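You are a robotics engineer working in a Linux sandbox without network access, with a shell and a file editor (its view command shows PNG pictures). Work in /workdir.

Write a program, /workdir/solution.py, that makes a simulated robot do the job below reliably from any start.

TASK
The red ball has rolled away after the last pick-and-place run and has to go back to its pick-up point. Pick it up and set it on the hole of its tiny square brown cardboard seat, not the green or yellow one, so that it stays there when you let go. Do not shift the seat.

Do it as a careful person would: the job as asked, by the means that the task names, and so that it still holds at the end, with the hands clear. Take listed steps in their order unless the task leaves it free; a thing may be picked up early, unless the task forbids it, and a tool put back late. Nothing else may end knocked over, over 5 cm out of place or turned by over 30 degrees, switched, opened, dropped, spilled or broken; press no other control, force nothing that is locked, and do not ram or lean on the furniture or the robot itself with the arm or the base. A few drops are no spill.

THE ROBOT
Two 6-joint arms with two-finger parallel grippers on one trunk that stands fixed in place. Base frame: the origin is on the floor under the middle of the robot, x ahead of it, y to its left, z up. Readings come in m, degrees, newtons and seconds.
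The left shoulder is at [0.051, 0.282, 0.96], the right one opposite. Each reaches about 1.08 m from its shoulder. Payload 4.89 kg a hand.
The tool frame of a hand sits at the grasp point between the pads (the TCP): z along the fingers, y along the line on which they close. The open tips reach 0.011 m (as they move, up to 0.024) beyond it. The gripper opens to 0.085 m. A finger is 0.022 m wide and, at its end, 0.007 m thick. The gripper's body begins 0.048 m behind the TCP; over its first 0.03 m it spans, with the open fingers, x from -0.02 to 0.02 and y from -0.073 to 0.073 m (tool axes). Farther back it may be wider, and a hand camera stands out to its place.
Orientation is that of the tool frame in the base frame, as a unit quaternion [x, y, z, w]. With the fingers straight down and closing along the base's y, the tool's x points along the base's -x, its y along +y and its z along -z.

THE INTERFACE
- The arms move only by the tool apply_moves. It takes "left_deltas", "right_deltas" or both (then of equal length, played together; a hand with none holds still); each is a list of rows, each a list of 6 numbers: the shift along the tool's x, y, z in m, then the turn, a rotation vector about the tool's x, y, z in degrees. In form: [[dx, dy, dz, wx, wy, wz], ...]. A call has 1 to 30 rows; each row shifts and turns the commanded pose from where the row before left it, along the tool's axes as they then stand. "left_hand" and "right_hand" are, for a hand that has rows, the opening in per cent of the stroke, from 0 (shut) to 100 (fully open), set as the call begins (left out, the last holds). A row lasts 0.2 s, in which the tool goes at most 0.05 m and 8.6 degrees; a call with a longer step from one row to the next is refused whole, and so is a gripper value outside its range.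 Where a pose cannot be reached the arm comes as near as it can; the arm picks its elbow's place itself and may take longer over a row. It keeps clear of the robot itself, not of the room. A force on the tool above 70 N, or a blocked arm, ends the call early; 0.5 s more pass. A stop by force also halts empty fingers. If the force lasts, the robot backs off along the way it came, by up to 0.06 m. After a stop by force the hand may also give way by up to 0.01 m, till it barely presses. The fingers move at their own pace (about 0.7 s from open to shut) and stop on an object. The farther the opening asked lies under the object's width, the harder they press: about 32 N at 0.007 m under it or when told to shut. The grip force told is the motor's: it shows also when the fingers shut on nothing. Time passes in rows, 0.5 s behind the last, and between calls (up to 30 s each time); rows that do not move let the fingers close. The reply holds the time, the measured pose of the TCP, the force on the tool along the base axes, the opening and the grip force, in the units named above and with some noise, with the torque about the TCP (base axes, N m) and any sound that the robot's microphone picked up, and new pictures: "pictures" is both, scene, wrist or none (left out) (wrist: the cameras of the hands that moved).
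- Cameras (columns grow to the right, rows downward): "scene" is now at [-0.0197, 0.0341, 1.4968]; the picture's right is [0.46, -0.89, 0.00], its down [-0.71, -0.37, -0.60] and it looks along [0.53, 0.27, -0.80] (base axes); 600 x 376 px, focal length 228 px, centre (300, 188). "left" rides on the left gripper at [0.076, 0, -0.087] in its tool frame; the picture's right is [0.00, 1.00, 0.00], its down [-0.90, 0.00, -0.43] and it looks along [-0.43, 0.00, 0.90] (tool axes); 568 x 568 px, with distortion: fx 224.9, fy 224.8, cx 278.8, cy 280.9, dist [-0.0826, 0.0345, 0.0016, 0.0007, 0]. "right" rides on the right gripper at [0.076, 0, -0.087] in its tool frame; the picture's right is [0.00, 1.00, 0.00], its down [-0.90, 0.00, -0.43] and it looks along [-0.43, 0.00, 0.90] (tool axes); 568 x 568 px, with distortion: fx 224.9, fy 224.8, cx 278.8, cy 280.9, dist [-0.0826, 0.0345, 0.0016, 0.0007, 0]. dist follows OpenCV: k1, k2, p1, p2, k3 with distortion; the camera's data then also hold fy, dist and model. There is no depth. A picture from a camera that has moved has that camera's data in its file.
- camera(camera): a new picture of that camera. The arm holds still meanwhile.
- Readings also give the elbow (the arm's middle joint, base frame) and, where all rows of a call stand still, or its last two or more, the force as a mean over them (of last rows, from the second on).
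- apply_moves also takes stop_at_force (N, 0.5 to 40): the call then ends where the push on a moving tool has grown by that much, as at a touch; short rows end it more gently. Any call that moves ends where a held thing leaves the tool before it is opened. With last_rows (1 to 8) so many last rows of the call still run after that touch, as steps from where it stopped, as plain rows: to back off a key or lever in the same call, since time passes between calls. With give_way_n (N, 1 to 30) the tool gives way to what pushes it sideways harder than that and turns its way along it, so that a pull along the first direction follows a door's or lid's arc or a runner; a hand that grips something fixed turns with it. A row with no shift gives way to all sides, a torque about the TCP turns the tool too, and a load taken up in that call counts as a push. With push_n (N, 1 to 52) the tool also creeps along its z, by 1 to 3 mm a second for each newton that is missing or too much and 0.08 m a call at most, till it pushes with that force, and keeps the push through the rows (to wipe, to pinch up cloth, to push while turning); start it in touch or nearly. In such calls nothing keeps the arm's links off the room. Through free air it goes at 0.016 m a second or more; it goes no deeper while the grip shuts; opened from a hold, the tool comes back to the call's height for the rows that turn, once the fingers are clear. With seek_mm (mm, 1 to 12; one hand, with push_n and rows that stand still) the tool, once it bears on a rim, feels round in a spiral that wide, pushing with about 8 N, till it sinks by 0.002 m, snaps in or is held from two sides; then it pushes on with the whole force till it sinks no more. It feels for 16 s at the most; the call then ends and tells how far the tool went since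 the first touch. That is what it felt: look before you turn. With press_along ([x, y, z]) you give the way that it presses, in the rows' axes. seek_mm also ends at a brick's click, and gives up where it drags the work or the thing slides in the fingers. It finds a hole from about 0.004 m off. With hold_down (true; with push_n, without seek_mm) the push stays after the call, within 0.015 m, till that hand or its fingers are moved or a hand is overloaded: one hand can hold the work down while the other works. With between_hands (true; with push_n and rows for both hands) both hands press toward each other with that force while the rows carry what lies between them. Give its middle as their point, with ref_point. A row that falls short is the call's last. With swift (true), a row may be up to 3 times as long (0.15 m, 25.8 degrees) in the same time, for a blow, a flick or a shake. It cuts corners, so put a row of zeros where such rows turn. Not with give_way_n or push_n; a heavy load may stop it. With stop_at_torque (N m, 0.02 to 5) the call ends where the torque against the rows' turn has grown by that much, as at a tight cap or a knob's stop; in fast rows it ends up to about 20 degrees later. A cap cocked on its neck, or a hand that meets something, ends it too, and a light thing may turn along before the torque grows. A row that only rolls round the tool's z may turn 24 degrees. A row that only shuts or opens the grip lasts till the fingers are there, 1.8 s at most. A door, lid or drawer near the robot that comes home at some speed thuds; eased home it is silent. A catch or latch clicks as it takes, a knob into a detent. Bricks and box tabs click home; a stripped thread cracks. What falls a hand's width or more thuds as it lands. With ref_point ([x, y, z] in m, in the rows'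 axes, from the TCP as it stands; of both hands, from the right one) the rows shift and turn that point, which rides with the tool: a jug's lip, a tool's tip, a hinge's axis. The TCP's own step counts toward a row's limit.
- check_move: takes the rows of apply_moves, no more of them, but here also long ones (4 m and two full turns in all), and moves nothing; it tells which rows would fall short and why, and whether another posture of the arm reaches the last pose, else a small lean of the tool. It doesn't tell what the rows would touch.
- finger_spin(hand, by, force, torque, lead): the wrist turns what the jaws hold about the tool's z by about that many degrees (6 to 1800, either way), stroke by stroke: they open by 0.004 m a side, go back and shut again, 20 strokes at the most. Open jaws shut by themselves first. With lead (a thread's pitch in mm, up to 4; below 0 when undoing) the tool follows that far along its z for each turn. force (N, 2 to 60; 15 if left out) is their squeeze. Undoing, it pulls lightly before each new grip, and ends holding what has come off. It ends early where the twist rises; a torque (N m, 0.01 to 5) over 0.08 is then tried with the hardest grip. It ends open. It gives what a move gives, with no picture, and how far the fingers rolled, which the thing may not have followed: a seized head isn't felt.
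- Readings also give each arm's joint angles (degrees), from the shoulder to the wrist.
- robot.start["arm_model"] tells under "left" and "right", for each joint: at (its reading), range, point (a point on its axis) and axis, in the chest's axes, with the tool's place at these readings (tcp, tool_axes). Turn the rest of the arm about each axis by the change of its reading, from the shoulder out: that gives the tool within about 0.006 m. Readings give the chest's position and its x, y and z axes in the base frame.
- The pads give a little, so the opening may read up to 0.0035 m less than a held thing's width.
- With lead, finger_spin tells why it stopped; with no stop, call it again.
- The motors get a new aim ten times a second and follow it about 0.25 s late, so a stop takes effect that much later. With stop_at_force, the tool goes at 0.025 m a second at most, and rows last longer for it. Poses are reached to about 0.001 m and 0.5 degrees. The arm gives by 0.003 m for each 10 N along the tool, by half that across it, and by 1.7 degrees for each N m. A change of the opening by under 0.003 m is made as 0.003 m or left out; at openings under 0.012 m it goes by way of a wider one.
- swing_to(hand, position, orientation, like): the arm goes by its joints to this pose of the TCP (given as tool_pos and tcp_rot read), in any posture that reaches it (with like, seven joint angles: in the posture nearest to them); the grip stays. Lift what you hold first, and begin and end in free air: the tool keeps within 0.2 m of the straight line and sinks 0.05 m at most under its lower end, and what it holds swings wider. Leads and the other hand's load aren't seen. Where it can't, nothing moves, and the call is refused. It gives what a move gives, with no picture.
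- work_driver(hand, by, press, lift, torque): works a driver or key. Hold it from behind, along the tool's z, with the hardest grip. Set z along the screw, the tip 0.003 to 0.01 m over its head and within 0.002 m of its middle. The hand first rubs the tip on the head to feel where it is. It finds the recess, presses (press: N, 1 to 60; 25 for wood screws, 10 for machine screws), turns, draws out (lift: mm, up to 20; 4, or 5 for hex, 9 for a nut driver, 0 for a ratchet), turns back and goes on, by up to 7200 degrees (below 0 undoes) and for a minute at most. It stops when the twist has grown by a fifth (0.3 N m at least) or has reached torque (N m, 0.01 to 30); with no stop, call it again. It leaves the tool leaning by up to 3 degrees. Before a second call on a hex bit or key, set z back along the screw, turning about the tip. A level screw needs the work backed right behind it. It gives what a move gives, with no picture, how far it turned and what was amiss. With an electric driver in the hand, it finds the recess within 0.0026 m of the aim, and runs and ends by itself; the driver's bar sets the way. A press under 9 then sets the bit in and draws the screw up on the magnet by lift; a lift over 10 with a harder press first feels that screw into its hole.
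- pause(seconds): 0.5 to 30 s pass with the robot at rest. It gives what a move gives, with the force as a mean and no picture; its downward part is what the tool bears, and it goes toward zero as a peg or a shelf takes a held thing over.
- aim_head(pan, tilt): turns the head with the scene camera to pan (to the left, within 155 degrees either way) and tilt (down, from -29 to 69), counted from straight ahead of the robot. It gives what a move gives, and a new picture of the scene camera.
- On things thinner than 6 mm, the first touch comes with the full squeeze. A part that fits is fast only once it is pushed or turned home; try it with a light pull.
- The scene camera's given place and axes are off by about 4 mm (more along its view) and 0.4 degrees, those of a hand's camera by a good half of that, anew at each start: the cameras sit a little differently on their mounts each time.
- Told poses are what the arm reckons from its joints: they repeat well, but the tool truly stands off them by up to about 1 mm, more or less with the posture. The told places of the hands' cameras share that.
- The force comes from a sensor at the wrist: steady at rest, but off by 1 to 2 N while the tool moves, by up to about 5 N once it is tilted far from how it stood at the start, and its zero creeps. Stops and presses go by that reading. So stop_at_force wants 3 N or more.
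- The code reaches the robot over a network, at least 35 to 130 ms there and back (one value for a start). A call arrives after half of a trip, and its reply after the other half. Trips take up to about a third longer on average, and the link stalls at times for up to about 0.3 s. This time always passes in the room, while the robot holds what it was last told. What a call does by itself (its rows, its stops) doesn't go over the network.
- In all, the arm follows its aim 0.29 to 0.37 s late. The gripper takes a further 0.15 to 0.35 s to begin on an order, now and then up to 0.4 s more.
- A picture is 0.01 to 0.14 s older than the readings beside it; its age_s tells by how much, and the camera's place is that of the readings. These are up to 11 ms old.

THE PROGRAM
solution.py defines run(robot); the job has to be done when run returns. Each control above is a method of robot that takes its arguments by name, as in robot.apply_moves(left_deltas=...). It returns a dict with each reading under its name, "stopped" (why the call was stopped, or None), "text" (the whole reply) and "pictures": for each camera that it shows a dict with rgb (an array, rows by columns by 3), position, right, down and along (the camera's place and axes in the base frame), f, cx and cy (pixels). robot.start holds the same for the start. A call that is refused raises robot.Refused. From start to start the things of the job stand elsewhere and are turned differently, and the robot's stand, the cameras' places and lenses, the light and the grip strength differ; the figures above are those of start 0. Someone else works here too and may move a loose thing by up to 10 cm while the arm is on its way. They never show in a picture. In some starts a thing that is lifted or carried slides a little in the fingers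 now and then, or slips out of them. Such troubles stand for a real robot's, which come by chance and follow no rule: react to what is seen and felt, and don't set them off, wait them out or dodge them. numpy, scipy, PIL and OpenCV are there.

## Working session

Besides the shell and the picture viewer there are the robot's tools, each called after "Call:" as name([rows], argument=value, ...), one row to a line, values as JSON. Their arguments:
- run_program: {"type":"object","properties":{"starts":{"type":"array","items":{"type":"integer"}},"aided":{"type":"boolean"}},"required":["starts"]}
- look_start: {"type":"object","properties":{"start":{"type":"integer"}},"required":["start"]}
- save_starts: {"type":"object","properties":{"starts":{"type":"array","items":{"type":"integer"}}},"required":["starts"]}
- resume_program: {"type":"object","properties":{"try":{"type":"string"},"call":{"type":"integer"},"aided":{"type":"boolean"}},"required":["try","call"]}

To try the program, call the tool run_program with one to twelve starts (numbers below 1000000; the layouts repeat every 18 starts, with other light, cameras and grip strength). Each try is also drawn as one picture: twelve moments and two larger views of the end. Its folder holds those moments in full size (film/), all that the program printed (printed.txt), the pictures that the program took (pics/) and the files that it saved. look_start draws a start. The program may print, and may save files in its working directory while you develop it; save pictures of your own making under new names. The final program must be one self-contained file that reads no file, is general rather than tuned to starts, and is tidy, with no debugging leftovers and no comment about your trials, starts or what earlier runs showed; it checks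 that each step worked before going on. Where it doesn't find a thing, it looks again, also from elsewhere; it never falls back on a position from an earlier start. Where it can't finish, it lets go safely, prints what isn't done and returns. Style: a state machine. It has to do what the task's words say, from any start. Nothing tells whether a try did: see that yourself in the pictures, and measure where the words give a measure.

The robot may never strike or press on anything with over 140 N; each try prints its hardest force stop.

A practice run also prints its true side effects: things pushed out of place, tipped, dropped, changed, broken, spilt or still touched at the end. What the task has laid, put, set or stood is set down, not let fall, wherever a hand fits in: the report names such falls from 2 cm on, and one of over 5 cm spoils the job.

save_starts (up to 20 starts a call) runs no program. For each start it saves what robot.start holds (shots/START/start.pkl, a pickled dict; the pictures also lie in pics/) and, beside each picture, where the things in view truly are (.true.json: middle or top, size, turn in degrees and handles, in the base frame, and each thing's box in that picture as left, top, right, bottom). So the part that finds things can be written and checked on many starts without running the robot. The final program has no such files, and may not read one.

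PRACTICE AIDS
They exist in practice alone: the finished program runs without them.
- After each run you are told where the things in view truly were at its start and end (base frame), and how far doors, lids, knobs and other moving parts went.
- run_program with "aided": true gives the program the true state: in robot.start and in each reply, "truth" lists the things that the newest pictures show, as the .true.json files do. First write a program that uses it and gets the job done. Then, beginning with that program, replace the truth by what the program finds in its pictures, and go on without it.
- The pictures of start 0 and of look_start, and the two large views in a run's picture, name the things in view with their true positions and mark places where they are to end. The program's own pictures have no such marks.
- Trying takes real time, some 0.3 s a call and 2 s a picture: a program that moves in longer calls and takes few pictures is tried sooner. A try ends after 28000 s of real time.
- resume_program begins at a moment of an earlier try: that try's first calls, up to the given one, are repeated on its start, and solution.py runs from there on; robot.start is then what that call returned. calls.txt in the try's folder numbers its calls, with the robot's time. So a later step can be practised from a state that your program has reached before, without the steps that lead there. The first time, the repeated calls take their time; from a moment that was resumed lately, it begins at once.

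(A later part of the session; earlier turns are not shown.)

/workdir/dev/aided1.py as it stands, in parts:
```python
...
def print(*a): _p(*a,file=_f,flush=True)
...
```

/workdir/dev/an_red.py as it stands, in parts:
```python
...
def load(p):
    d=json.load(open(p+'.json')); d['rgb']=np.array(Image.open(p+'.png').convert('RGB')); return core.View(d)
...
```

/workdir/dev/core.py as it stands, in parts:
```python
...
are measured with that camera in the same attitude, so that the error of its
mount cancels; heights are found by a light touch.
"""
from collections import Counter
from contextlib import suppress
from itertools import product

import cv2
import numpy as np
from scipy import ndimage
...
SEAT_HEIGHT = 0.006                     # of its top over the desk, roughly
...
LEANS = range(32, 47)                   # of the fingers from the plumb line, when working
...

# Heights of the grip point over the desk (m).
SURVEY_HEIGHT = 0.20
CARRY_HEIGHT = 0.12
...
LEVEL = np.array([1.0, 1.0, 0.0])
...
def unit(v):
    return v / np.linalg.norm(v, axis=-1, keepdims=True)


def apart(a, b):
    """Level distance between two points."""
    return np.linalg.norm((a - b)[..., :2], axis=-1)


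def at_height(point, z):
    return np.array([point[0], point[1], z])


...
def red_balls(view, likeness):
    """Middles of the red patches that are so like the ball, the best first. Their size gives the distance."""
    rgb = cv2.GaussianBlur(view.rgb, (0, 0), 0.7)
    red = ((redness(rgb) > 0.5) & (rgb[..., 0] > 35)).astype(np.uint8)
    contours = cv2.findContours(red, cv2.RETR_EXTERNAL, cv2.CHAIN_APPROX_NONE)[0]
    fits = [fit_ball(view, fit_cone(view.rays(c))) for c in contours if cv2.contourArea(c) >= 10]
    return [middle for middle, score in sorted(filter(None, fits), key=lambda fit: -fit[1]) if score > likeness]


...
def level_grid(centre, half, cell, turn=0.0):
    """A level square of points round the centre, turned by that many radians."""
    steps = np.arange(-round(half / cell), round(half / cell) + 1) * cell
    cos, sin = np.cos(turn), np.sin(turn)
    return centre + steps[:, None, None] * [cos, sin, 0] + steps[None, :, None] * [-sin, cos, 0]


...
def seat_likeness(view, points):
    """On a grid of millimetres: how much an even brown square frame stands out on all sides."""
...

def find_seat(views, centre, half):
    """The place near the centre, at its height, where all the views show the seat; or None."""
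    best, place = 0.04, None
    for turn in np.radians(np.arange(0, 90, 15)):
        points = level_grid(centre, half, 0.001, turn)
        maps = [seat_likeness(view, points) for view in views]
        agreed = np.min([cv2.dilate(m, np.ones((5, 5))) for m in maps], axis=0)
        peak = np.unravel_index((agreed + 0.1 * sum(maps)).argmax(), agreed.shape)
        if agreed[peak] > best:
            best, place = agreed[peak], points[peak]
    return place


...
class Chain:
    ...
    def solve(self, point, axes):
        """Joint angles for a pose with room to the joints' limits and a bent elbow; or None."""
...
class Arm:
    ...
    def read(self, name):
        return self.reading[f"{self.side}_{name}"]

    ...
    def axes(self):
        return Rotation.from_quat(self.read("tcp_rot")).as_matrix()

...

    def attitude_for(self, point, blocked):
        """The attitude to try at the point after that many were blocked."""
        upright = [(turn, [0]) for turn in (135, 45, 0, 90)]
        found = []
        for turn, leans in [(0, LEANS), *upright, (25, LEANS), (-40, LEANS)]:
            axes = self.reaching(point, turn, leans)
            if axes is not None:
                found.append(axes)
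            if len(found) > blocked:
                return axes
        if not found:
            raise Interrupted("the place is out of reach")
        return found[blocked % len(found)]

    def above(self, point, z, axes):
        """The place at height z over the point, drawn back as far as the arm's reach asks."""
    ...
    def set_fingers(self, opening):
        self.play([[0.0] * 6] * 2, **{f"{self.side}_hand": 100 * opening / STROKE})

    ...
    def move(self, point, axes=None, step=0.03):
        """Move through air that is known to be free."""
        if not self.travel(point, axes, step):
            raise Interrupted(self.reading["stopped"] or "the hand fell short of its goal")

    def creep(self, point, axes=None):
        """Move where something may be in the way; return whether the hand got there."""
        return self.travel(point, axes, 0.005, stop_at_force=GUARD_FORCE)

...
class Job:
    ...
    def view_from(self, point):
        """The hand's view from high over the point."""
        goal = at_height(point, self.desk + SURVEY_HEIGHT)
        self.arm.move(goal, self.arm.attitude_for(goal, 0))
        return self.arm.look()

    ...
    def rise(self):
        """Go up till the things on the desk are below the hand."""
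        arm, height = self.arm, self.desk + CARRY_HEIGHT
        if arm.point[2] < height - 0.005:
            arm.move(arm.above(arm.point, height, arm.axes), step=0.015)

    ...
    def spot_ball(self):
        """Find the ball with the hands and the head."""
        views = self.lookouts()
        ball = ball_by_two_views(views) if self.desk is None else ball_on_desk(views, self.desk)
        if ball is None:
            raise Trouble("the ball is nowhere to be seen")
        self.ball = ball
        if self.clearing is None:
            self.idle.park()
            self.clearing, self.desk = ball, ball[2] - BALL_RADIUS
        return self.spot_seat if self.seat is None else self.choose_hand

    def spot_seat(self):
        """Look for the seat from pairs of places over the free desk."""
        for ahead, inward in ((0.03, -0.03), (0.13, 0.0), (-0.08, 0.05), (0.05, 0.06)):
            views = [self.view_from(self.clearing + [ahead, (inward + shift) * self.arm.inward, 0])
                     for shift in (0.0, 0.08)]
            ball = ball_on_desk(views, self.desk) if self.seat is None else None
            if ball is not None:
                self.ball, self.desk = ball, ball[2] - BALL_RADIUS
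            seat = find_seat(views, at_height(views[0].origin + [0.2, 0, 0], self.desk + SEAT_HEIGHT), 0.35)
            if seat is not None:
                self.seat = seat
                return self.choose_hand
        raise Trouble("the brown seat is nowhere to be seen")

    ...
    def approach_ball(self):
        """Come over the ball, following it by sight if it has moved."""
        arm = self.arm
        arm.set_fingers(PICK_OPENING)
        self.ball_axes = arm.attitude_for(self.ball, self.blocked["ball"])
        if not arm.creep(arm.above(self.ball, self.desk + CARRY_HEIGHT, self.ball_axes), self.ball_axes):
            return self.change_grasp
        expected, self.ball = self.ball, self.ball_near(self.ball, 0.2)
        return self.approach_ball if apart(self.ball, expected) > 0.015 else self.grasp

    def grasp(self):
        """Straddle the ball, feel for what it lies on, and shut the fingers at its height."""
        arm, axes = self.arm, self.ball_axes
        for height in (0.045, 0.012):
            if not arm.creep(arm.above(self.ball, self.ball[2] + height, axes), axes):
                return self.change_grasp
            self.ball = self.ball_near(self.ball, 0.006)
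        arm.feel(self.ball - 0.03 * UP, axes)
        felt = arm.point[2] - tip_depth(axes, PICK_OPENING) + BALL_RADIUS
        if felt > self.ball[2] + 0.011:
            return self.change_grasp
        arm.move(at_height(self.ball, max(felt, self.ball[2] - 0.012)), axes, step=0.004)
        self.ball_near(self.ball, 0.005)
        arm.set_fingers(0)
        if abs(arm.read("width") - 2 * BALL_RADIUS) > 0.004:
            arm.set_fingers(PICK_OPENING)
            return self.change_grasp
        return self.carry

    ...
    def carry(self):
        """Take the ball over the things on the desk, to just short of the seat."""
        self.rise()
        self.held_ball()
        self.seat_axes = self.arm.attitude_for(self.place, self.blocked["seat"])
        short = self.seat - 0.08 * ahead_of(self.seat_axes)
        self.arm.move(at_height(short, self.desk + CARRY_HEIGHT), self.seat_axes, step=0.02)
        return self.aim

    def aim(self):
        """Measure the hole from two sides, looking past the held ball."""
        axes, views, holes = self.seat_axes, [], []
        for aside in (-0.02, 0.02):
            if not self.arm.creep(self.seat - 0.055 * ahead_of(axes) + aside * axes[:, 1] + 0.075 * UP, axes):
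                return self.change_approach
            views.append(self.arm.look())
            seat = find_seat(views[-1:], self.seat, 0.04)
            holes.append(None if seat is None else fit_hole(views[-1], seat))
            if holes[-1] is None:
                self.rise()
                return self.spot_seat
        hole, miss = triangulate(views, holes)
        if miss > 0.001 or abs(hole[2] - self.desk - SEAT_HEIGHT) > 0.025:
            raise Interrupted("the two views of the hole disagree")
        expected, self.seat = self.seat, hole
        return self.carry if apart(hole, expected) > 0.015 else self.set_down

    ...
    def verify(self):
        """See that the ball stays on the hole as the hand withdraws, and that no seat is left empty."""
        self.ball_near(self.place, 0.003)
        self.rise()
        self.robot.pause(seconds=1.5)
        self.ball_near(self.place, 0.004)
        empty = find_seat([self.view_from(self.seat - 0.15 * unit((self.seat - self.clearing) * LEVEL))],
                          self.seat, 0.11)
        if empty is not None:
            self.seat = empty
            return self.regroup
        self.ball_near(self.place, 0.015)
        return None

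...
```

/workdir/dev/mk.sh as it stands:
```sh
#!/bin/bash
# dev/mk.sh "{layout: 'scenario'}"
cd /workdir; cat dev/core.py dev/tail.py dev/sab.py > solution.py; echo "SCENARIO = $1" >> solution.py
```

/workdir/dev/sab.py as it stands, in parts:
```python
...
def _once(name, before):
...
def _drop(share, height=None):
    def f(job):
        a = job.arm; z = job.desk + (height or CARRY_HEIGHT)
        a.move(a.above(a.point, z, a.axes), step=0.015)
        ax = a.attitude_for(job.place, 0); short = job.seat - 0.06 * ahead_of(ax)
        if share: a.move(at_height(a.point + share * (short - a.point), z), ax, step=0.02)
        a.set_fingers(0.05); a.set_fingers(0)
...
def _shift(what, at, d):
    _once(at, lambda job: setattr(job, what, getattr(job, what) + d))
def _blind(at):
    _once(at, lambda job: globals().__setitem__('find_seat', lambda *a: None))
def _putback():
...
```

```bash
cd /workdir && python - <<'E'
s=open('/workdir/dev/core.py').read()
def rep(a,b):
    global s
    assert s.count(a)==1,(s.count(a),a)
    s=s.replace(a,b)
rep('''# Heights of the grip point''','''# Ways to come at a thing, in the order of trying: (turn of the heading, leans).
LEANING = [(0, LEANS), (25, LEANS), (-40, LEANS)]
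ANY_WAY = LEANING[:1] + [(turn, [0]) for turn in (135, 45, 0, 90)] + LEANING[1:]

# Heights of the grip point''')
rep('''    def attitude_for(self, point, blocked):
        """The attitude to try at the point after that many were blocked."""
        upright = [(turn, [0]) for turn in (135, 45, 0, 90)]
        found = []
        for turn, leans in [(0, LEANS), *upright, (25, LEANS), (-40, LEANS)]:
''','''    def attitude_for(self, point, ways, blocked=0):
        """The attitude to try at the point after that many of the ways were blocked."""
        found = []
        for turn, leans in ways:
''')
rep("self.arm.attitude_for(goal, 0)","self.arm.attitude_for(goal, LEANING)")
rep('''arm.attitude_for(self.ball, self.blocked["ball"])
        if not arm.creep(arm.above(self.ball, self.desk + CARRY_HEIGHT, self.ball_axes), self.ball_axes):
''','''arm.attitude_for(self.ball, ANY_WAY, self.blocked["ball"])
        hover = arm.above(self.ball, self.desk + CARRY_HEIGHT, self.ball_axes)
        if arm.chain.solve(hover, self.ball_axes) is None or not arm.creep(hover, self.ball_axes):
''')
rep('attitude_for(self.place, self.blocked["seat"])','attitude_for(self.place, LEANING, self.blocked["seat"])')
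open('/workdir/dev/core.py','w').write(s)
E
sed -i 's/a.attitude_for(job.place, 0)/a.attitude_for(job.place, LEANING)/' dev/sab.py
cat > /tmp/g.py <<'E'
import sys,json,glob,re; sys.path.insert(0,'dev')
import numpy as np, core, cv2
from an_red import load
def score(views,centre,half):
    best=(0,None)
    for turn in np.radians(np.arange(0,90,15)):
        pts=core.level_grid(centre,half,0.001,turn)
        m=np.min([cv2.dilate(core.seat_likeness(v,pts),np.ones((5,5))) for v in views],axis=0)
        if m.max()>best[0]: best=(m.max(),pts[np.unravel_index(m.argmax(),m.shape)])
    return best
for d in sorted(glob.glob('runs/00[89]_*')+glob.glob('runs/01[1-4]_*')):
    try: t=open(d+'/dbg.txt').read()
    except: continue
    m=re.findall(r'find_seat \[(.*?)\] 0.1100 -> None',t)
    if not m: continue
    seat=np.array(m[-1].split(),float)
    p=sorted(glob.glob(d+'/pics/*.png'))[-2]
    s,at=score([load(p[:-4])],seat,0.11)
    print(d[5:],round(float(s),3),None if at is None else (at-seat).round(3)[:2])
E
python /tmp/g.py
```

```text
008_start200 0.029 [-0.001 -0.101]
008_start201 0.024 [-0.058 -0.063]
008_start202 0.033 [-0.003 -0.101]
008_start203 0.03 [-0.004 -0.1  ]
011_start204 0.033 [-0.    -0.101]
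011_start205 0.03 [-0.064 -0.052]
011_start206 0.029 [-0.061 -0.06 ]
011_start207 0.027 [-0.002 -0.101]
011_start208 0.033 [-0.002 -0.101]
012_start206 0.032 [-0.002 -0.101]
012_start208 0.029 [-0.064 -0.055]
012_start209 0.024 [-0.003 -0.101]
013_start204 0.03 [-0.002 -0.101]
013_start209 0.027 [-0.002 -0.101]
014_start0 0.028 [-0.    -0.101]
014_start205 0.024 [-0.059 -0.057]
014_start208 0.025 [-0.063 -0.054]
```

```bash
cd /workdir && cat > /tmp/h.py <<'E'
import sys,json,glob,re; sys.path.insert(0,'dev')
import numpy as np, core, cv2
from an_red import load
from multiprocessing import Pool
def score(views,centre,half,seat):
    t=f=0; at=None
    for turn in np.radians(np.arange(0,90,15)):
        pts=core.level_grid(centre,half,0.001,turn)
        m=np.min([cv2.dilate(core.seat_likeness(v,pts),np.ones((5,5))) for v in views],axis=0)
        near=core.apart(pts,seat)<0.012
        t=max(t,m[near].max()); mf=np.where(near,0,m)
        if mf.max()>f: f=mf.max(); at=(pts[np.unravel_index(mf.argmax(),m.shape)]-seat).round(2)[:2]
    return round(float(t),3),round(float(f),3),at
def one(d):
    try: t=open(d+'/dbg.txt').read()
    except: return
    m=re.findall(r'triangulate .*-> \(\[(.*?)\]',t)
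    s=re.findall(r'find_seat.*0.3500 -> \[(.*?)\]',t)
    if not m or not s: return
    seat=np.array(m[-1].split(),float); s0=np.array(s[0].split(),float)
    if seat[0]<0.8: return
    seat[2]=s0[2]
    vs=[load(p[:-4]) for p in sorted(glob.glob(d+'/pics/*.png'))[3:] if 'scene' not in p]
    sv=[v for v in vs if v.axes[2][2]<-0.3 and 1.06<v.origin[2]<1.11 and v.axes[2][0]>0.0 and abs(v.origin[1])<0.27 and v.origin[0]<seat[0]-0.2][:2]
    aim=[v for v in vs if 0.945<v.origin[2]<0.98 and 0.02<core.apart(v.origin,seat)<0.09][:2]
    return d[5:],score(sv,core.at_height(sv[0].origin+[.2,0,0],seat[2]),0.35,seat) if len(sv)==2 else None,[score([v],seat,0.04,seat)[:2] for v in aim]
with Pool(2) as P:
    for r in P.map(one,sorted(glob.glob('runs/00[5-8]_*')+glob.glob('runs/011_*'))):
        if r: print(*r)
E
python /tmp/h.py
```

```text
multiprocessing.pool.RemoteTraceback: 
"""
Traceback (most recent call last):
  File "/tmp/h.py", line 26, in one
    return d[5:],score(sv,core.at_height(sv[0].origin+[.2,0,0],seat[2]),0.35,seat) if len(sv)==2 else None,[score([v],seat,0.04,seat)[:2] for v in aim]
                 ~~~~~^^^^^^^^^^^^^^^^^^^^^^^^^^^^^^^^^^^^^^^^^^^^^^^^^^^^^^^^^^^^
  File "/tmp/h.py", line 11, in score
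    t=max(t,m[near].max()); mf=np.where(near,0,m)
            ~~~~~~~~~~~^^
ValueError: zero-size array to reduction operation maximum which has no identity
"""

The above exception was the direct cause of the following exception:

Traceback (most recent call last):
  File "/tmp/h.py", line 28, in <module>
    for r in P.map(one,sorted(glob.glob('runs/00[5-8]_*')+glob.glob('runs/011_*'))):
             ~~~~~^^^^^^^^^^^^^^^^^^^^^^^^^^^^^^^^^^^^^^^^^^^^^^^^^^^^^^^^^^^^^^^^^
ValueError: zero-size array to reduction operation maximum which has no identity
```

```bash
cd /workdir && sed -i 's/sv=\[v for v in vs if .*/sv=[v for v in vs if v.axes[2][2]<-0.95 and 1.05<v.origin[2]<1.12][:2]/' /tmp/h.py && python /tmp/h.py
```

```text
005_start0 (0.088, 0.008, array([-0.04, -0.08])) [(0.074, 0.0), (0.066, 0.0)]
005_start3 (0.104, 0.006, array([-0.12, -0.07])) [(0.094, 0.0), (0.078, 0.0)]
006_start20 (0.103, 0.051, array([-0.01,  0.  ])) [(0.093, 0.011), (0.081, 0.0)]
006_start23 (0.104, 0.01, array([-0.  , -0.09])) [(0.083, 0.006), (0.071, 0.007)]
006_start25 (0.1, 0.045, array([ 0.01, -0.  ])) [(0.084, 0.006), (0.087, 0.0)]
006_start28 (0.106, 0.004, array([-0.04, -0.09])) [(0.096, 0.0), (0.065, 0.0)]
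006_start29 (0.116, 0.01, array([-0.07, -0.06])) [(0.077, 0.0), (0.061, 0.0)]
006_start30 (0.106, 0.018, array([0.01, 0.01])) [(0.065, 0.004), (0.065, 0.016)]
006_start32 (0.112, 0.006, array([-0.  , -0.14])) [(0.077, 0.0), (0.065, 0.0)]
006_start33 (0.112, 0.003, array([-0.04, -0.09])) [(0.099, 0.0), (0.081, 0.0)]
006_start34 (0.105, 0.01, array([-0.01,  0.  ])) [(0.085, 0.0), (0.07, 0.0)]
006_start35 (0.115, 0.006, array([-0.01, -0.  ])) [(0.08, 0.0), (0.07, 0.0)]
007_start100 (0.101, 0.009, array([-0.08, -0.07])) [(0.073, 0.004), (0.062, 0.0)]
007_start101 (0.122, 0.002, array([-0.  , -0.15])) [(0.092, 0.0), (0.08, 0.004)]
007_start102 (0.109, 0.008, array([-0.12, -0.07])) [(0.082, 0.0), (0.072, 0.003)]
007_start103 (0.098, 0.017, array([0.14, 0.17])) [(0.08, 0.009), (0.074, 0.012)]
007_start104 (0.101, 0.006, array([-0.08, -0.07])) [(0.078, 0.001), (0.058, 0.0)]
007_start105 (0.099, 0.003, array([-0.  , -0.14])) [(0.079, 0.01), (0.064, 0.008)]
007_start106 (0.107, 0.013, array([-0.12, -0.07])) [(0.084, 0.001), (0.068, 0.0)]
007_start107 (0.117, 0.007, array([-0.12, -0.07])) [(0.088, 0.0), (0.074, 0.0)]
007_start108 (0.096, 0.007, array([-0.04, -0.09])) [(0.084, 0.002), (0.067, 0.0)]
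007_start109 (0.103, 0.004, array([-0. , -0.1])) [(0.087, 0.0), (0.072, 0.0)]
007_start110 (0.091, 0.007, array([-0. , -0.1])) [(0.089, 0.008), (0.075, 0.001)]
007_start111 (0.104, 0.007, array([-0.08, -0.06])) [(0.093, 0.005), (0.072, 0.0)]
008_start200 (0.119, 0.004, array([-0.04, -0.09])) [(0.089, 0.007), (0.088, 0.001)]
008_start201 (0.112, 0.004, array([-0.05, -0.09])) [(0.079, 0.001), (0.069, 0.0)]
008_start202 (0.1, 0.063, array([-0.01, -0.  ])) [(0.092, 0.006), (0.064, 0.0)]
008_start203 (0.12, 0.012, array([-0.01,  0.01])) [(0.09, 0.0), (0.073, 0.003)]
011_start204 (0.096, 0.005, array([-0.07, -0.06])) [(0.089, 0.0), (0.068, 0.006)]
011_start205 (0.099, 0.013, array([-0.19, -0.04])) [(0.096, 0.01), (0.08, 0.002)]
011_start206 (0.1, 0.014, array([-0.12, -0.07])) [(0.078, 0.01), (0.067, 0.004)]
011_start207 (0.11, 0.007, array([-0.04, -0.09])) [(0.092, 0.0), (0.08, 0.0)]
011_start208 (0.092, 0.005, array([-0.12, -0.06])) [(0.08, 0.0), (0.06, 0.0)]
```

```bash
cd /workdir && python - <<'E'
s=open('/workdir/dev/core.py').read()
def rep(a,b):
    global s
    assert s.count(a)==1,(s.count(a),a)
    s=s.replace(a,b)
rep('''def find_seat(views, centre, half):
    """The place near the centre, at its height, where all the views show the seat; or None."""
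    best, place = 0.04, None
''','''def find_seat(views, centre, half, likeness):
    """The place near the centre, at its height, that is so like the seat in all the views; or None."""
    best, place = likeness, None
''')
rep('''            seat = find_seat(views, at_height(views[0].origin + [0.2, 0, 0], self.desk + SEAT_HEIGHT), 0.35)
''','''            centre = at_height(views[0].origin + [0.2, 0, 0], self.desk + SEAT_HEIGHT)
            seat = find_seat(views, centre, 0.35, likeness=0.05)
''')
rep("find_seat(views[-1:], self.seat, 0.04)","find_seat(views[-1:], self.seat, 0.04, likeness=0.035)")
rep('''        empty = find_seat([self.view_from(self.seat - 0.15 * unit((self.seat - self.clearing) * LEVEL))],
                          self.seat, 0.11)
''','''        view = self.view_from(self.seat - 0.15 * unit((self.seat - self.clearing) * LEVEL))
        empty = find_seat([view], self.seat, 0.11, likeness=0.065)
''')
open('/workdir/dev/core.py','w').write(s)
E
sed -i "s/lambda \*a: None/lambda *a, **k: None/" dev/sab.py
awk 'length>110{print FILENAME": "FNR": "length}' dev/core.py
cat >> dev/sab.py <<'E'
def _drop_at_seat(dz, dx=0.0, dy=0.0):
    def f(job):
        a = job.arm; a.move(job.place + [dx, dy, dz], step=0.008); a.set_fingers(0.05); a.set_fingers(0)
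    _once('set_down', f)
def _miss(d):
    _shift('seat', 'set_down', d)
E
dev/mk.sh "{5:'_blocked(\"ball\",2); _blocked(\"seat\",1)', 4:'_drop_at_seat(0.03,-0.01,0.035)', 12:'_miss([-0.01,0.035,0])', 13:'_miss([-0.004,0.005,0])'}"
```

```text
dev/core.py: 183: 112
dev/core.py: 689: 117
```

Call:
run_program(starts=[203,202,30,13], aided=true)

```text
start 203: the program ran to its end; ended at 74 s after 42 calls; force stops 0; side effects: none; picture: runs/015_start203/film.png
truly, at the start (base frame, m): red ball middle [0.476, 0.045, 0.766], turned -143.0 degrees; brown ball seat top [0.866, 0.006, 0.757], turned -48.0 degrees; lamp shade middle [0.576, 0.396, 1.127], turned to -0.0 degrees (shut 0.0, open -35.0); computer mouse middle [0.66, -0.225, 0.766], turned -98.0 degrees; right mouse button middle [0.682, -0.241, 0.774], slid to -0.0 (shut 0.0, open 0.001); mouse wheel middle [0.686, -0.228, 0.773], turned to 0.0 degrees (shut 0.0, open 360.0); left mouse button middle [0.686, -0.215, 0.774], slid to -0.0 (shut 0.0, open 0.001); cardboard chute middle [0.605, -0.056, 0.792], turned -90.0 degrees; duct tape roll middle [0.732, -0.044, 0.777], turned -90.0 degrees; lamp arm middle [0.743, 0.491, 1.189], turned to -0.0 degrees (shut 0.0, open 30.0); white power cable middle [0.71, 0.279, 0.753]; cardboard sheet middle [0.733, 0.023, 0.751], turned -92.0 degrees; marker pen middle [0.71, 0.45, 0.759], turned -20.0 degrees; three-pin coupler middle [0.814, 0.21, 0.751], turned -50.0 degrees; white power plug middle [0.834, 0.214, 0.763], turned -125.0 degrees; three-pin plug middle [0.822, 0.201, 0.751], turned 40.0 degrees
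truly, at the end (base frame, m): red ball middle [0.866, 0.006, 0.773], turned 173.0 degrees; brown ball seat top [0.866, 0.006, 0.757], turned -48.0 degrees; duct tape roll middle [0.732, -0.044, 0.777], turned -90.0 degrees; cardboard chute middle [0.605, -0.056, 0.792], turned -90.0 degrees; lamp shade middle [0.576, 0.396, 1.127], turned to -0.0 degrees (shut 0.0, open -35.0); cardboard sheet middle [0.733, 0.023, 0.751], turned -92.0 degrees; binder clip jaw middle [0.855, -0.046, 0.761], turned to -0.0 degrees (shut 0.0, open 28.0); white card middle [0.847, -0.043, 0.753], turned -144.0 degrees; binder clip middle [0.854, -0.046, 0.76], turned -70.0 degrees; brown ball seat middle [0.866, 0.006, 0.755], turned -48.0 degrees; upper clip handle middle [0.883, -0.036, 0.759], turned to -0.0 degrees (shut 0.0, open 145.0); lower clip handle middle [0.883, -0.036, 0.754], turned to 0.0 degrees (shut 0.0, open 176.0); monitor screen middle [0.989, -0.006, 0.95], turned to -0.0 degrees (shut 0.0, open 16.0); brown jumper wire middle [0.918, 0.16, 0.809]; red jumper wire middle [0.918, 0.164, 0.809]; red jumper wire middle [0.916, 0.135, 0.783]
truly, parts that move: lamp shade turns from 0 (shut) to -35 (open) degrees: -0 at the start, -0 to -0 on the way, -0 at the end; right mouse button slides from 0 (shut) to 1 (open) mm: -0 at the start, -0 to -0 on the way, -0 at the end; mouse wheel turns from 0 (shut) to 360 (open) degrees: 0 at the start, 0 to 0 on the way, 0 at the end; left mouse button slides from 0 (shut) to 1 (open) mm: -0 at the start, -0 to -0 on the way, -0 at the end; lamp arm turns from 0 (shut) to 30 (open) degrees: -0 at the start, -0 to -0 on the way, -0 at the end; binder clip jaw turns from 0 (shut) to 28 (open) degrees: -0 at the start, -0 to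 -0 on the way, -0 at the end; upper clip handle turns from 0 (shut) to 145 (open) degrees: 0 at the start, 0 to 0 on the way, -0 at the end; lower clip handle turns from 0 (shut) to 176 (open) degrees: 0 at the start, 0 to 0 on the way, 0 at the end
Done: the red ball rests on the hole of its seat.

start 202: the program ran to its end; ended at 118 s after 67 calls; force stops 0; side effects: none; picture: runs/015_start202/film.png
truly, at the start (base frame, m): red ball middle [0.584, -0.05, 0.766], turned 0.0 degrees; brown ball seat top [0.966, 0.006, 0.757], turned -48.0 degrees; lamp shade middle [0.676, 0.396, 1.127], turned to -0.0 degrees (shut 0.0, open -35.0); white power cable middle [0.81, 0.279, 0.753]; right mouse button middle [0.782, -0.241, 0.774], slid to -0.0 (shut 0.0, open 0.001); computer mouse middle [0.76, -0.225, 0.766], turned -98.0 degrees; mouse wheel middle [0.786, -0.228, 0.773], turned to 0.0 degrees (shut 0.0, open 360.0); left mouse button middle [0.786, -0.215, 0.774], slid to -0.0 (shut 0.0, open 0.001); marker pen middle [0.81, 0.45, 0.759], turned -20.0 degrees; cardboard chute middle [0.705, -0.056, 0.792], turned -90.0 degrees; three-pin coupler middle [0.914, 0.21, 0.751], turned -50.0 degrees; cardboard sheet middle [0.833, 0.022, 0.751], turned -92.0 degrees; three-pin plug middle [0.922, 0.201, 0.751], turned 40.0 degrees; white power plug middle [0.934, 0.214, 0.763], turned -125.0 degrees; lamp arm middle [0.843, 0.491, 1.189], turned to -0.0 degrees (shut 0.0, open 30.0); duct tape roll middle [0.832, -0.044, 0.777], turned -90.0 degrees
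truly, at the end (base frame, m): red ball middle [0.966, 0.005, 0.773], turned -12.0 degrees; brown ball seat top [0.966, 0.005, 0.757], turned -48.0 degrees; duct tape roll middle [0.832, -0.044, 0.777], turned -90.0 degrees; cardboard chute middle [0.705, -0.056, 0.792], turned -90.0 degrees; cardboard sheet middle [0.833, 0.022, 0.751], turned -92.0 degrees; binder clip jaw middle [0.955, -0.046, 0.761], turned to -0.0 degrees (shut 0.0, open 28.0); binder clip middle [0.954, -0.046, 0.76], turned -70.0 degrees; white card middle [0.947, -0.043, 0.753], turned -144.0 degrees; brown ball seat middle [0.966, 0.005, 0.755], turned -48.0 degrees; upper clip handle middle [0.983, -0.036, 0.759], turned to -0.0 degrees (shut 0.0, open 145.0); lower clip handle middle [0.983, -0.036, 0.754], turned to 0.1 degrees (shut 0.0, open 176.0); left mouse button middle [0.786, -0.215, 0.774], slid to -0.0 (shut 0.0, open 0.001); monitor screen middle [1.089, -0.006, 0.95], turned to -0.0 degrees (shut 0.0, open 16.0); mouse wheel middle [0.786, -0.228, 0.773], turned to 0.0 degrees (shut 0.0, open 360.0); computer mouse middle [0.76, -0.225, 0.766], turned -98.0 degrees; right mouse button middle [0.782, -0.241, 0.774], slid to -0.0 (shut 0.0, open 0.001)
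truly, parts that move: lamp shade turns from 0 (shut) to -35 (open) degrees: -0 at the start, -0 to -0 on the way, -0 at the end; right mouse button slides from 0 (shut) to 1 (open) mm: -0 at the start, -0 to -0 on the way, -0 at the end; mouse wheel turns from 0 (shut) to 360 (open) degrees: 0 at the start, 0 to 0 on the way, 0 at the end; left mouse button slides from 0 (shut) to 1 (open) mm: -0 at the start, -0 to -0 on the way, -0 at the end; lamp arm turns from 0 (shut) to 30 (open) degrees: -0 at the start, -0 to -0 on the way, -0 at the end; binder clip jaw turns from 0 (shut) to 28 (open) degrees: -0 at the start, -0 to -0 on the way, -0 at the end; upper clip handle turns from 0 (shut) to 145 (open) degrees: 0 at the start, 0 to 0 on the way, -0 at the end; lower clip handle turns from 0 (shut) to 176 (open) degrees: 0 at the start, 0 to 0.1 on the way, 0.1 at the end
set_down broke off: the ball has left the fingers
Done: the red ball rests on the hole of its seat.

start 30: the program ran to its end; ended at 138 s after 79 calls; force stops 0; side effects: none; picture: runs/015_start30/film.png
truly, at the start (base frame, m): red ball middle [0.526, 0.066, 0.766], turned 33.0 degrees; brown ball seat top [0.916, 0.106, 0.757], turned -48.0 degrees; right mouse button middle [0.732, -0.141, 0.774], slid to -0.0 (shut 0.0, open 0.001); mouse wheel middle [0.736, -0.128, 0.773], turned to 0.0 degrees (shut 0.0, open 360.0); left mouse button middle [0.736, -0.115, 0.774], slid to -0.0 (shut 0.0, open 0.001); computer mouse middle [0.71, -0.125, 0.766], turned -98.0 degrees; lamp shade middle [0.626, 0.496, 1.127], turned to -0.0 degrees (shut 0.0, open -35.0); cardboard chute middle [0.655, 0.044, 0.792], turned -90.0 degrees; white power cable middle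 [0.76, 0.379, 0.753]; duct tape roll middle [0.782, 0.056, 0.777], turned -90.0 degrees; cardboard sheet middle [0.783, 0.123, 0.751], turned -92.0 degrees; mouse receiver plug middle [0.95, -0.075, 0.767], turned -22.0 degrees; monitor power button middle [1.015, -0.06, 0.834], slid to -0.0 (shut 0.0, open 0.002); beige computer lid middle [0.976, -0.035, 0.781], turned -112.0 degrees; three-pin coupler middle [0.864, 0.31, 0.751], turned -50.0 degrees; green mini computer middle [0.976, -0.035, 0.763], turned -112.0 degrees
truly, at the end (base frame, m): red ball middle [0.916, 0.106, 0.773], turned 15.0 degrees; brown ball seat top [0.916, 0.106, 0.757], turned -48.0 degrees; duct tape roll middle [0.782, 0.056, 0.777], turned -90.0 degrees; cardboard chute middle [0.655, 0.044, 0.792], turned -90.0 degrees; cardboard sheet middle [0.783, 0.123, 0.751], turned -92.0 degrees; binder clip jaw middle [0.905, 0.054, 0.761], turned to -0.0 degrees (shut 0.0, open 28.0); white card middle [0.897, 0.057, 0.753], turned -144.0 degrees; binder clip middle [0.904, 0.054, 0.76], turned -70.0 degrees; brown ball seat middle [0.916, 0.106, 0.755], turned -48.0 degrees; upper clip handle middle [0.933, 0.064, 0.759], turned to -0.0 degrees (shut 0.0, open 145.0); lower clip handle middle [0.933, 0.064, 0.754], turned to 0.1 degrees (shut 0.0, open 176.0); left mouse button middle [0.736, -0.115, 0.774], slid to -0.0 (shut 0.0, open 0.001); monitor screen middle [1.04, 0.094, 0.95], turned to -0.0 degrees (shut 0.0, open 16.0); mouse wheel middle [0.736, -0.128, 0.773], turned to 0.0 degrees (shut 0.0, open 360.0); lamp shade middle [0.626, 0.496, 1.127], turned to -0.0 degrees (shut 0.0, open -35.0); computer mouse middle [0.71, -0.125, 0.766], turned -98.0 degrees
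truly, parts that move: right mouse button slides from 0 (shut) to 1 (open) mm: -0 at the start, -0 to -0 on the way, -0 at the end; mouse wheel turns from 0 (shut) to 360 (open) degrees: 0 at the start, 0 to 0 on the way, 0 at the end; left mouse button slides from 0 (shut) to 1 (open) mm: -0 at the start, -0 to -0 on the way, -0 at the end; lamp shade turns from 0 (shut) to -35 (open) degrees: -0 at the start, -0 to -0 on the way, -0 at the end; monitor power button slides from 0 (shut) to 2 (open) mm: -0 at the start, -0 to -0 on the way, -0 at the end; binder clip jaw turns from 0 (shut) to 28 (open) degrees: -0 at the start, -0 to -0 on the way, -0 at the end; upper clip handle turns from 0 (shut) to 145 (open) degrees: 0 at the start, 0 to 0 on the way, -0 at the end; lower clip handle turns from 0 (shut) to 176 (open) degrees: 0 at the start, 0 to 0.1 on the way, 0.1 at the end
Done: the red ball rests on the hole of its seat.

start 13: the program ran to its end; ended at 75 s after 41 calls; force stops 0; side effects: none; picture: runs/015_start13/film.png
truly, at the start (base frame, m): red ball middle [0.561, -0.021, 0.766], turned -138.0 degrees; brown ball seat top [0.966, -0.044, 0.757], turned -48.0 degrees; lamp shade middle [0.676, 0.346, 1.127], turned to -0.0 degrees (shut 0.0, open -35.0); computer mouse middle [0.76, -0.275, 0.766], turned -98.0 degrees; right mouse button middle [0.782, -0.291, 0.774], slid to -0.0 (shut 0.0, open 0.001); mouse wheel middle [0.786, -0.278, 0.773], turned to 0.0 degrees (shut 0.0, open 360.0); left mouse button middle [0.786, -0.265, 0.774], slid to -0.0 (shut 0.0, open 0.001); cardboard chute middle [0.705, -0.106, 0.792], turned -90.0 degrees; white power cable middle [0.81, 0.229, 0.753]; duct tape roll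 middle [0.832, -0.094, 0.777], turned -90.0 degrees; marker pen middle [0.81, 0.4, 0.759], turned -20.0 degrees; cross screwdriver middle [0.665, 0.52, 0.765], turned -87.0 degrees; yellow ball middle [0.75, 0.52, 0.77], turned -90.0 degrees; lamp arm middle [0.843, 0.441, 1.189], turned to -0.0 degrees (shut 0.0, open 30.0)
truly, at the end (base frame, m): red ball middle [0.961, -0.04, 0.774], turned -154.0 degrees; brown ball seat top [0.966, -0.045, 0.757], turned -48.0 degrees; duct tape roll middle [0.832, -0.094, 0.777], turned -90.0 degrees; cardboard chute middle [0.705, -0.106, 0.792], turned -90.0 degrees; cardboard sheet middle [0.833, -0.028, 0.751], turned -92.0 degrees; binder clip jaw middle [0.955, -0.096, 0.761], turned to -0.0 degrees (shut 0.0, open 28.0); white card middle [0.947, -0.093, 0.753], turned -144.0 degrees; binder clip middle [0.954, -0.096, 0.76], turned -70.0 degrees; brown ball seat middle [0.966, -0.045, 0.755], turned -48.0 degrees; upper clip handle middle [0.983, -0.086, 0.759], turned to -0.0 degrees (shut 0.0, open 145.0); lower clip handle middle [0.983, -0.086, 0.754], turned to 0.0 degrees (shut 0.0, open 176.0); monitor screen middle [1.089, -0.056, 0.95], turned to -0.0 degrees (shut 0.0, open 16.0); left mouse button middle [0.786, -0.265, 0.774], slid to -0.0 (shut 0.0, open 0.001); brown jumper wire middle [1.017, 0.11, 0.809]; red jumper wire middle [1.018, 0.113, 0.809]; red jumper wire middle [1.016, 0.085, 0.783]
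truly, parts that move: lamp shade turns from 0 (shut) to -35 (open) degrees: -0 at the start, -0 to -0 on the way, -0 at the end; right mouse button slides from 0 (shut) to 1 (open) mm: -0 at the start, -0 to -0 on the way, -0 at the end; mouse wheel turns from 0 (shut) to 360 (open) degrees: 0 at the start, 0 to 0 on the way, 0 at the end; left mouse button slides from 0 (shut) to 1 (open) mm: -0 at the start, -0 to -0 on the way, -0 at the end; lamp arm turns from 0 (shut) to 30 (open) degrees: -0 at the start, -0 to -0 on the way, -0 at the end; binder clip jaw turns from 0 (shut) to 28 (open) degrees: -0 at the start, -0 to -0 on the way, -0 at the end; upper clip handle turns from 0 (shut) to 145 (open) degrees: 0 at the start, 0 to 0 on the way, -0 at the end; lower clip handle turns from 0 (shut) to 176 (open) degrees: 0 at the start, 0 to 0 on the way, 0 at the end
Done: the red ball rests on the hole of its seat.
```

```bash
cd /workdir && python - <<'E'
s=open('/workdir/dev/core.py').read()
def rep(a,b):
    global s
    assert s.count(a)==1,(s.count(a),a)
    s=s.replace(a,b)
rep('''    return [middle for middle, score in sorted(filter(None, fits), key=lambda fit: -fit[1]) if score > likeness]
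''','''    ranked = sorted(filter(None, fits), key=lambda fit: -fit[1])
    return [middle for middle, score in ranked if score > likeness]
''')
rep('''"""Middles of the red patches that are so like the ball, the best first. Their size gives the distance."""''',
    '''"""Middles of the red patches with at least that likeness, the best first; size gives distance."""''')
rep('''"""The place near the centre, at its height, that is so like the seat in all the views; or None."""''',
    '''"""The place near the centre, at its height, with at least that likeness in all views; or None."""''')
rep('''        self.rise()
        self.arm.move(self.arm.above(self.ball, self.desk + CARRY_HEIGHT, self.ball_axes), self.ball_axes, step=0.02)
''','''        arm, axes = self.arm, self.ball_axes
        self.rise()
        arm.move(arm.above(self.ball, self.desk + CARRY_HEIGHT, axes), axes, step=0.02)
''')
rep('''"""Find the ball with the hands and the head."""''','''"""Find the ball with the hands and the head. Where it lies first tells the desk's height."""''')
rep('''mount cancels; heights are found by a light touch.
"""''','''mount cancels; heights are found by a light touch.

States, in their usual order:
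    spot_ball, spot_seat, choose_hand, approach_ball, grasp, carry, aim,
    set_down, release, verify
When a check fails:
    change_grasp, change_approach, put_back, regroup
"""''')
open('/workdir/dev/core.py','w').write(s)
E
cp dev/core.py solution.py; python -m pyflakes solution.py 2>&1 | head; python - <<'E'
import ast,re
s=open('/workdir/solution.py').read(); t=ast.parse(s)
names=[n.name for n in ast.walk(t) if isinstance(n,(ast.FunctionDef,ast.ClassDef))]+re.findall(r'^([A-Z_]+) =',s,re.M)
print('used once only:',[n for n in names if len(re.findall(r'\b'+n+r'\b',s))<2]); print(max(map(len,s.splitlines())),len(s.splitlines()))
E
grep -n "open(\|dbg\|truth" solution.py; sed -n '/^class Job/,$p' solution.py | sed -n '1,135p'; md5sum solution.py
```

```text
python3.13: No module named pyflakes
used once only: []
110 748
class Job:
    """The state machine. Each state is a method that returns the next state, or None at the end."""

    def __init__(self, robot):
        self.robot = robot
        self.arm, self.idle = Arm(robot, "right"), Arm(robot, "left")
        self.desk = None            # height of the desk
        self.clearing = None        # where the ball lay at first: free desk to look round from
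        self.ball = None            # middle of the ball where it lies, or last lay
        self.seat = None            # middle of the top of the seat's hole
        self.ball_axes = None       # attitude of the hand at the ball
        self.seat_axes = None       # attitude of the hand at the seat
        self.blocked = Counter()    # attitudes given up at "ball" and at "seat"
        self.visits = Counter()     # how often each state was entered

    def run(self):
        state = self.spot_ball
        while state:
            self.visits[state] += 1
            if self.visits[state] > PATIENCE:
                raise Trouble(f"the step {state.__name__} was tried {PATIENCE} times in vain")
            try:
                state = state()
            except (Interrupted, self.robot.Refused) as reason:
                print(f"{state.__name__} broke off: {reason}")
                state = self.regroup

    @property
    def place(self):
        """Where the ball's middle belongs."""
        return self.seat + SEATED * UP

    # -- looking

    def ball_near(self, point, within):
        """The ball's middle, which the hand's camera has to show within that distance of the point."""
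        for _ in range(2):
            for middle in red_balls(self.arm.look(), likeness=0.4):
                if apart(middle, point) < within and abs(middle[2] - point[2]) < 0.04:
                    return middle
        raise Interrupted("the ball is not where it should be")

    def held_ball(self):
        """The middle of the ball in the fingers."""
        if not self.arm.holding:
            raise Interrupted("the ball has left the fingers")
        return self.ball_near(self.arm.point, 0.03)

    def head_views(self):
        for pan, tilt in ((0, 48), (-25, 52), (25, 52), (0, 65), (0, 35)):
            yield View(self.robot.aim_head(pan=pan, tilt=tilt)["pictures"]["scene"])

    def lookouts(self):
        """Views of the desk from one place after another."""
        yield self.arm.look()
        yield self.idle.look()
        yield from self.head_views()
        if self.seat is None:
            for arm in (self.idle, self.arm):
                arm.park()
                yield arm.look()
        else:
            for share in (0.7, 0.35, 0.0, -0.25):
                yield self.view_from(self.clearing + share * (self.seat - self.clearing))
        yield from self.head_views()

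    def view_from(self, point):
        """The hand's view from high over the point."""
        goal = at_height(point, self.desk + SURVEY_HEIGHT)
        self.arm.move(goal, self.arm.attitude_for(goal, LEANING))
        return self.arm.look()

    # -- handling

    def rise(self):
        """Go up till the things on the desk are below the hand."""
        arm, height = self.arm, self.desk + CARRY_HEIGHT
        if arm.point[2] < height - 0.005:
            arm.move(arm.above(arm.point, height, arm.axes), step=0.015)

    def let_go(self):
        """Open the fingers a little and lift them off the ball."""
        arm = self.arm
        arm.set_fingers(RELEASE_OPENING)
        if arm.read("width") < RELEASE_OPENING - 0.005:
            raise Interrupted("the fingers did not open")
        arm.move(arm.above(arm.point, arm.point[2] + 0.035, arm.axes), step=0.007)

    def lower_and_let_go(self):
        """Set the ball down right under the hand."""
        self.arm.creep(at_height(self.arm.point, self.desk + 0.04))
        self.arm.feel(at_height(self.arm.point, self.desk - 0.02))
        self.let_go()

    # -- states

    def spot_ball(self):
        """Find the ball with the hands and the head. Where it lies first tells the desk's height."""
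        views = self.lookouts()
        ball = ball_by_two_views(views) if self.desk is None else ball_on_desk(views, self.desk)
        if ball is None:
            raise Trouble("the ball is nowhere to be seen")
        self.ball = ball
        if self.clearing is None:
            self.idle.park()
            self.clearing, self.desk = ball, ball[2] - BALL_RADIUS
        return self.spot_seat if self.seat is None else self.choose_hand

    def spot_seat(self):
        """Look for the seat from pairs of places over the free desk."""
        for ahead, inward in ((0.03, -0.03), (0.13, 0.0), (-0.08, 0.05), (0.05, 0.06)):
            views = [self.view_from(self.clearing + [ahead, (inward + shift) * self.arm.inward, 0])
                     for shift in (0.0, 0.08)]
            ball = ball_on_desk(views, self.desk) if self.seat is None else None
            if ball is not None:
                self.ball, self.desk = ball, ball[2] - BALL_RADIUS
            centre = at_height(views[0].origin + [0.2, 0, 0], self.desk + SEAT_HEIGHT)
            seat = find_seat(views, centre, 0.35, likeness=0.05)
            if seat is not None:
                self.seat = seat
                return self.choose_hand
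        raise Trouble("the brown seat is nowhere to be seen")

    def choose_hand(self):
        """Keep the hand unless the other one reaches the seat much more upright."""
        own, other = (arm.reaching(self.place) for arm in (self.arm, self.idle))
        if own is None and other is None:
            raise Trouble("the seat is out of reach")
        if own is None or (other is not None and own[2, 2] - other[2, 2] > 0.06):
            if self.arm.holding:
                return self.put_back
            self.arm.park()
            self.arm, self.idle = self.idle, self.arm
            self.view_from(self.clearing)
        return self.carry if self.arm.holding else self.approach_ball
cd5c2c87b3f95b668eb84116b2dc5601  solution.py
```

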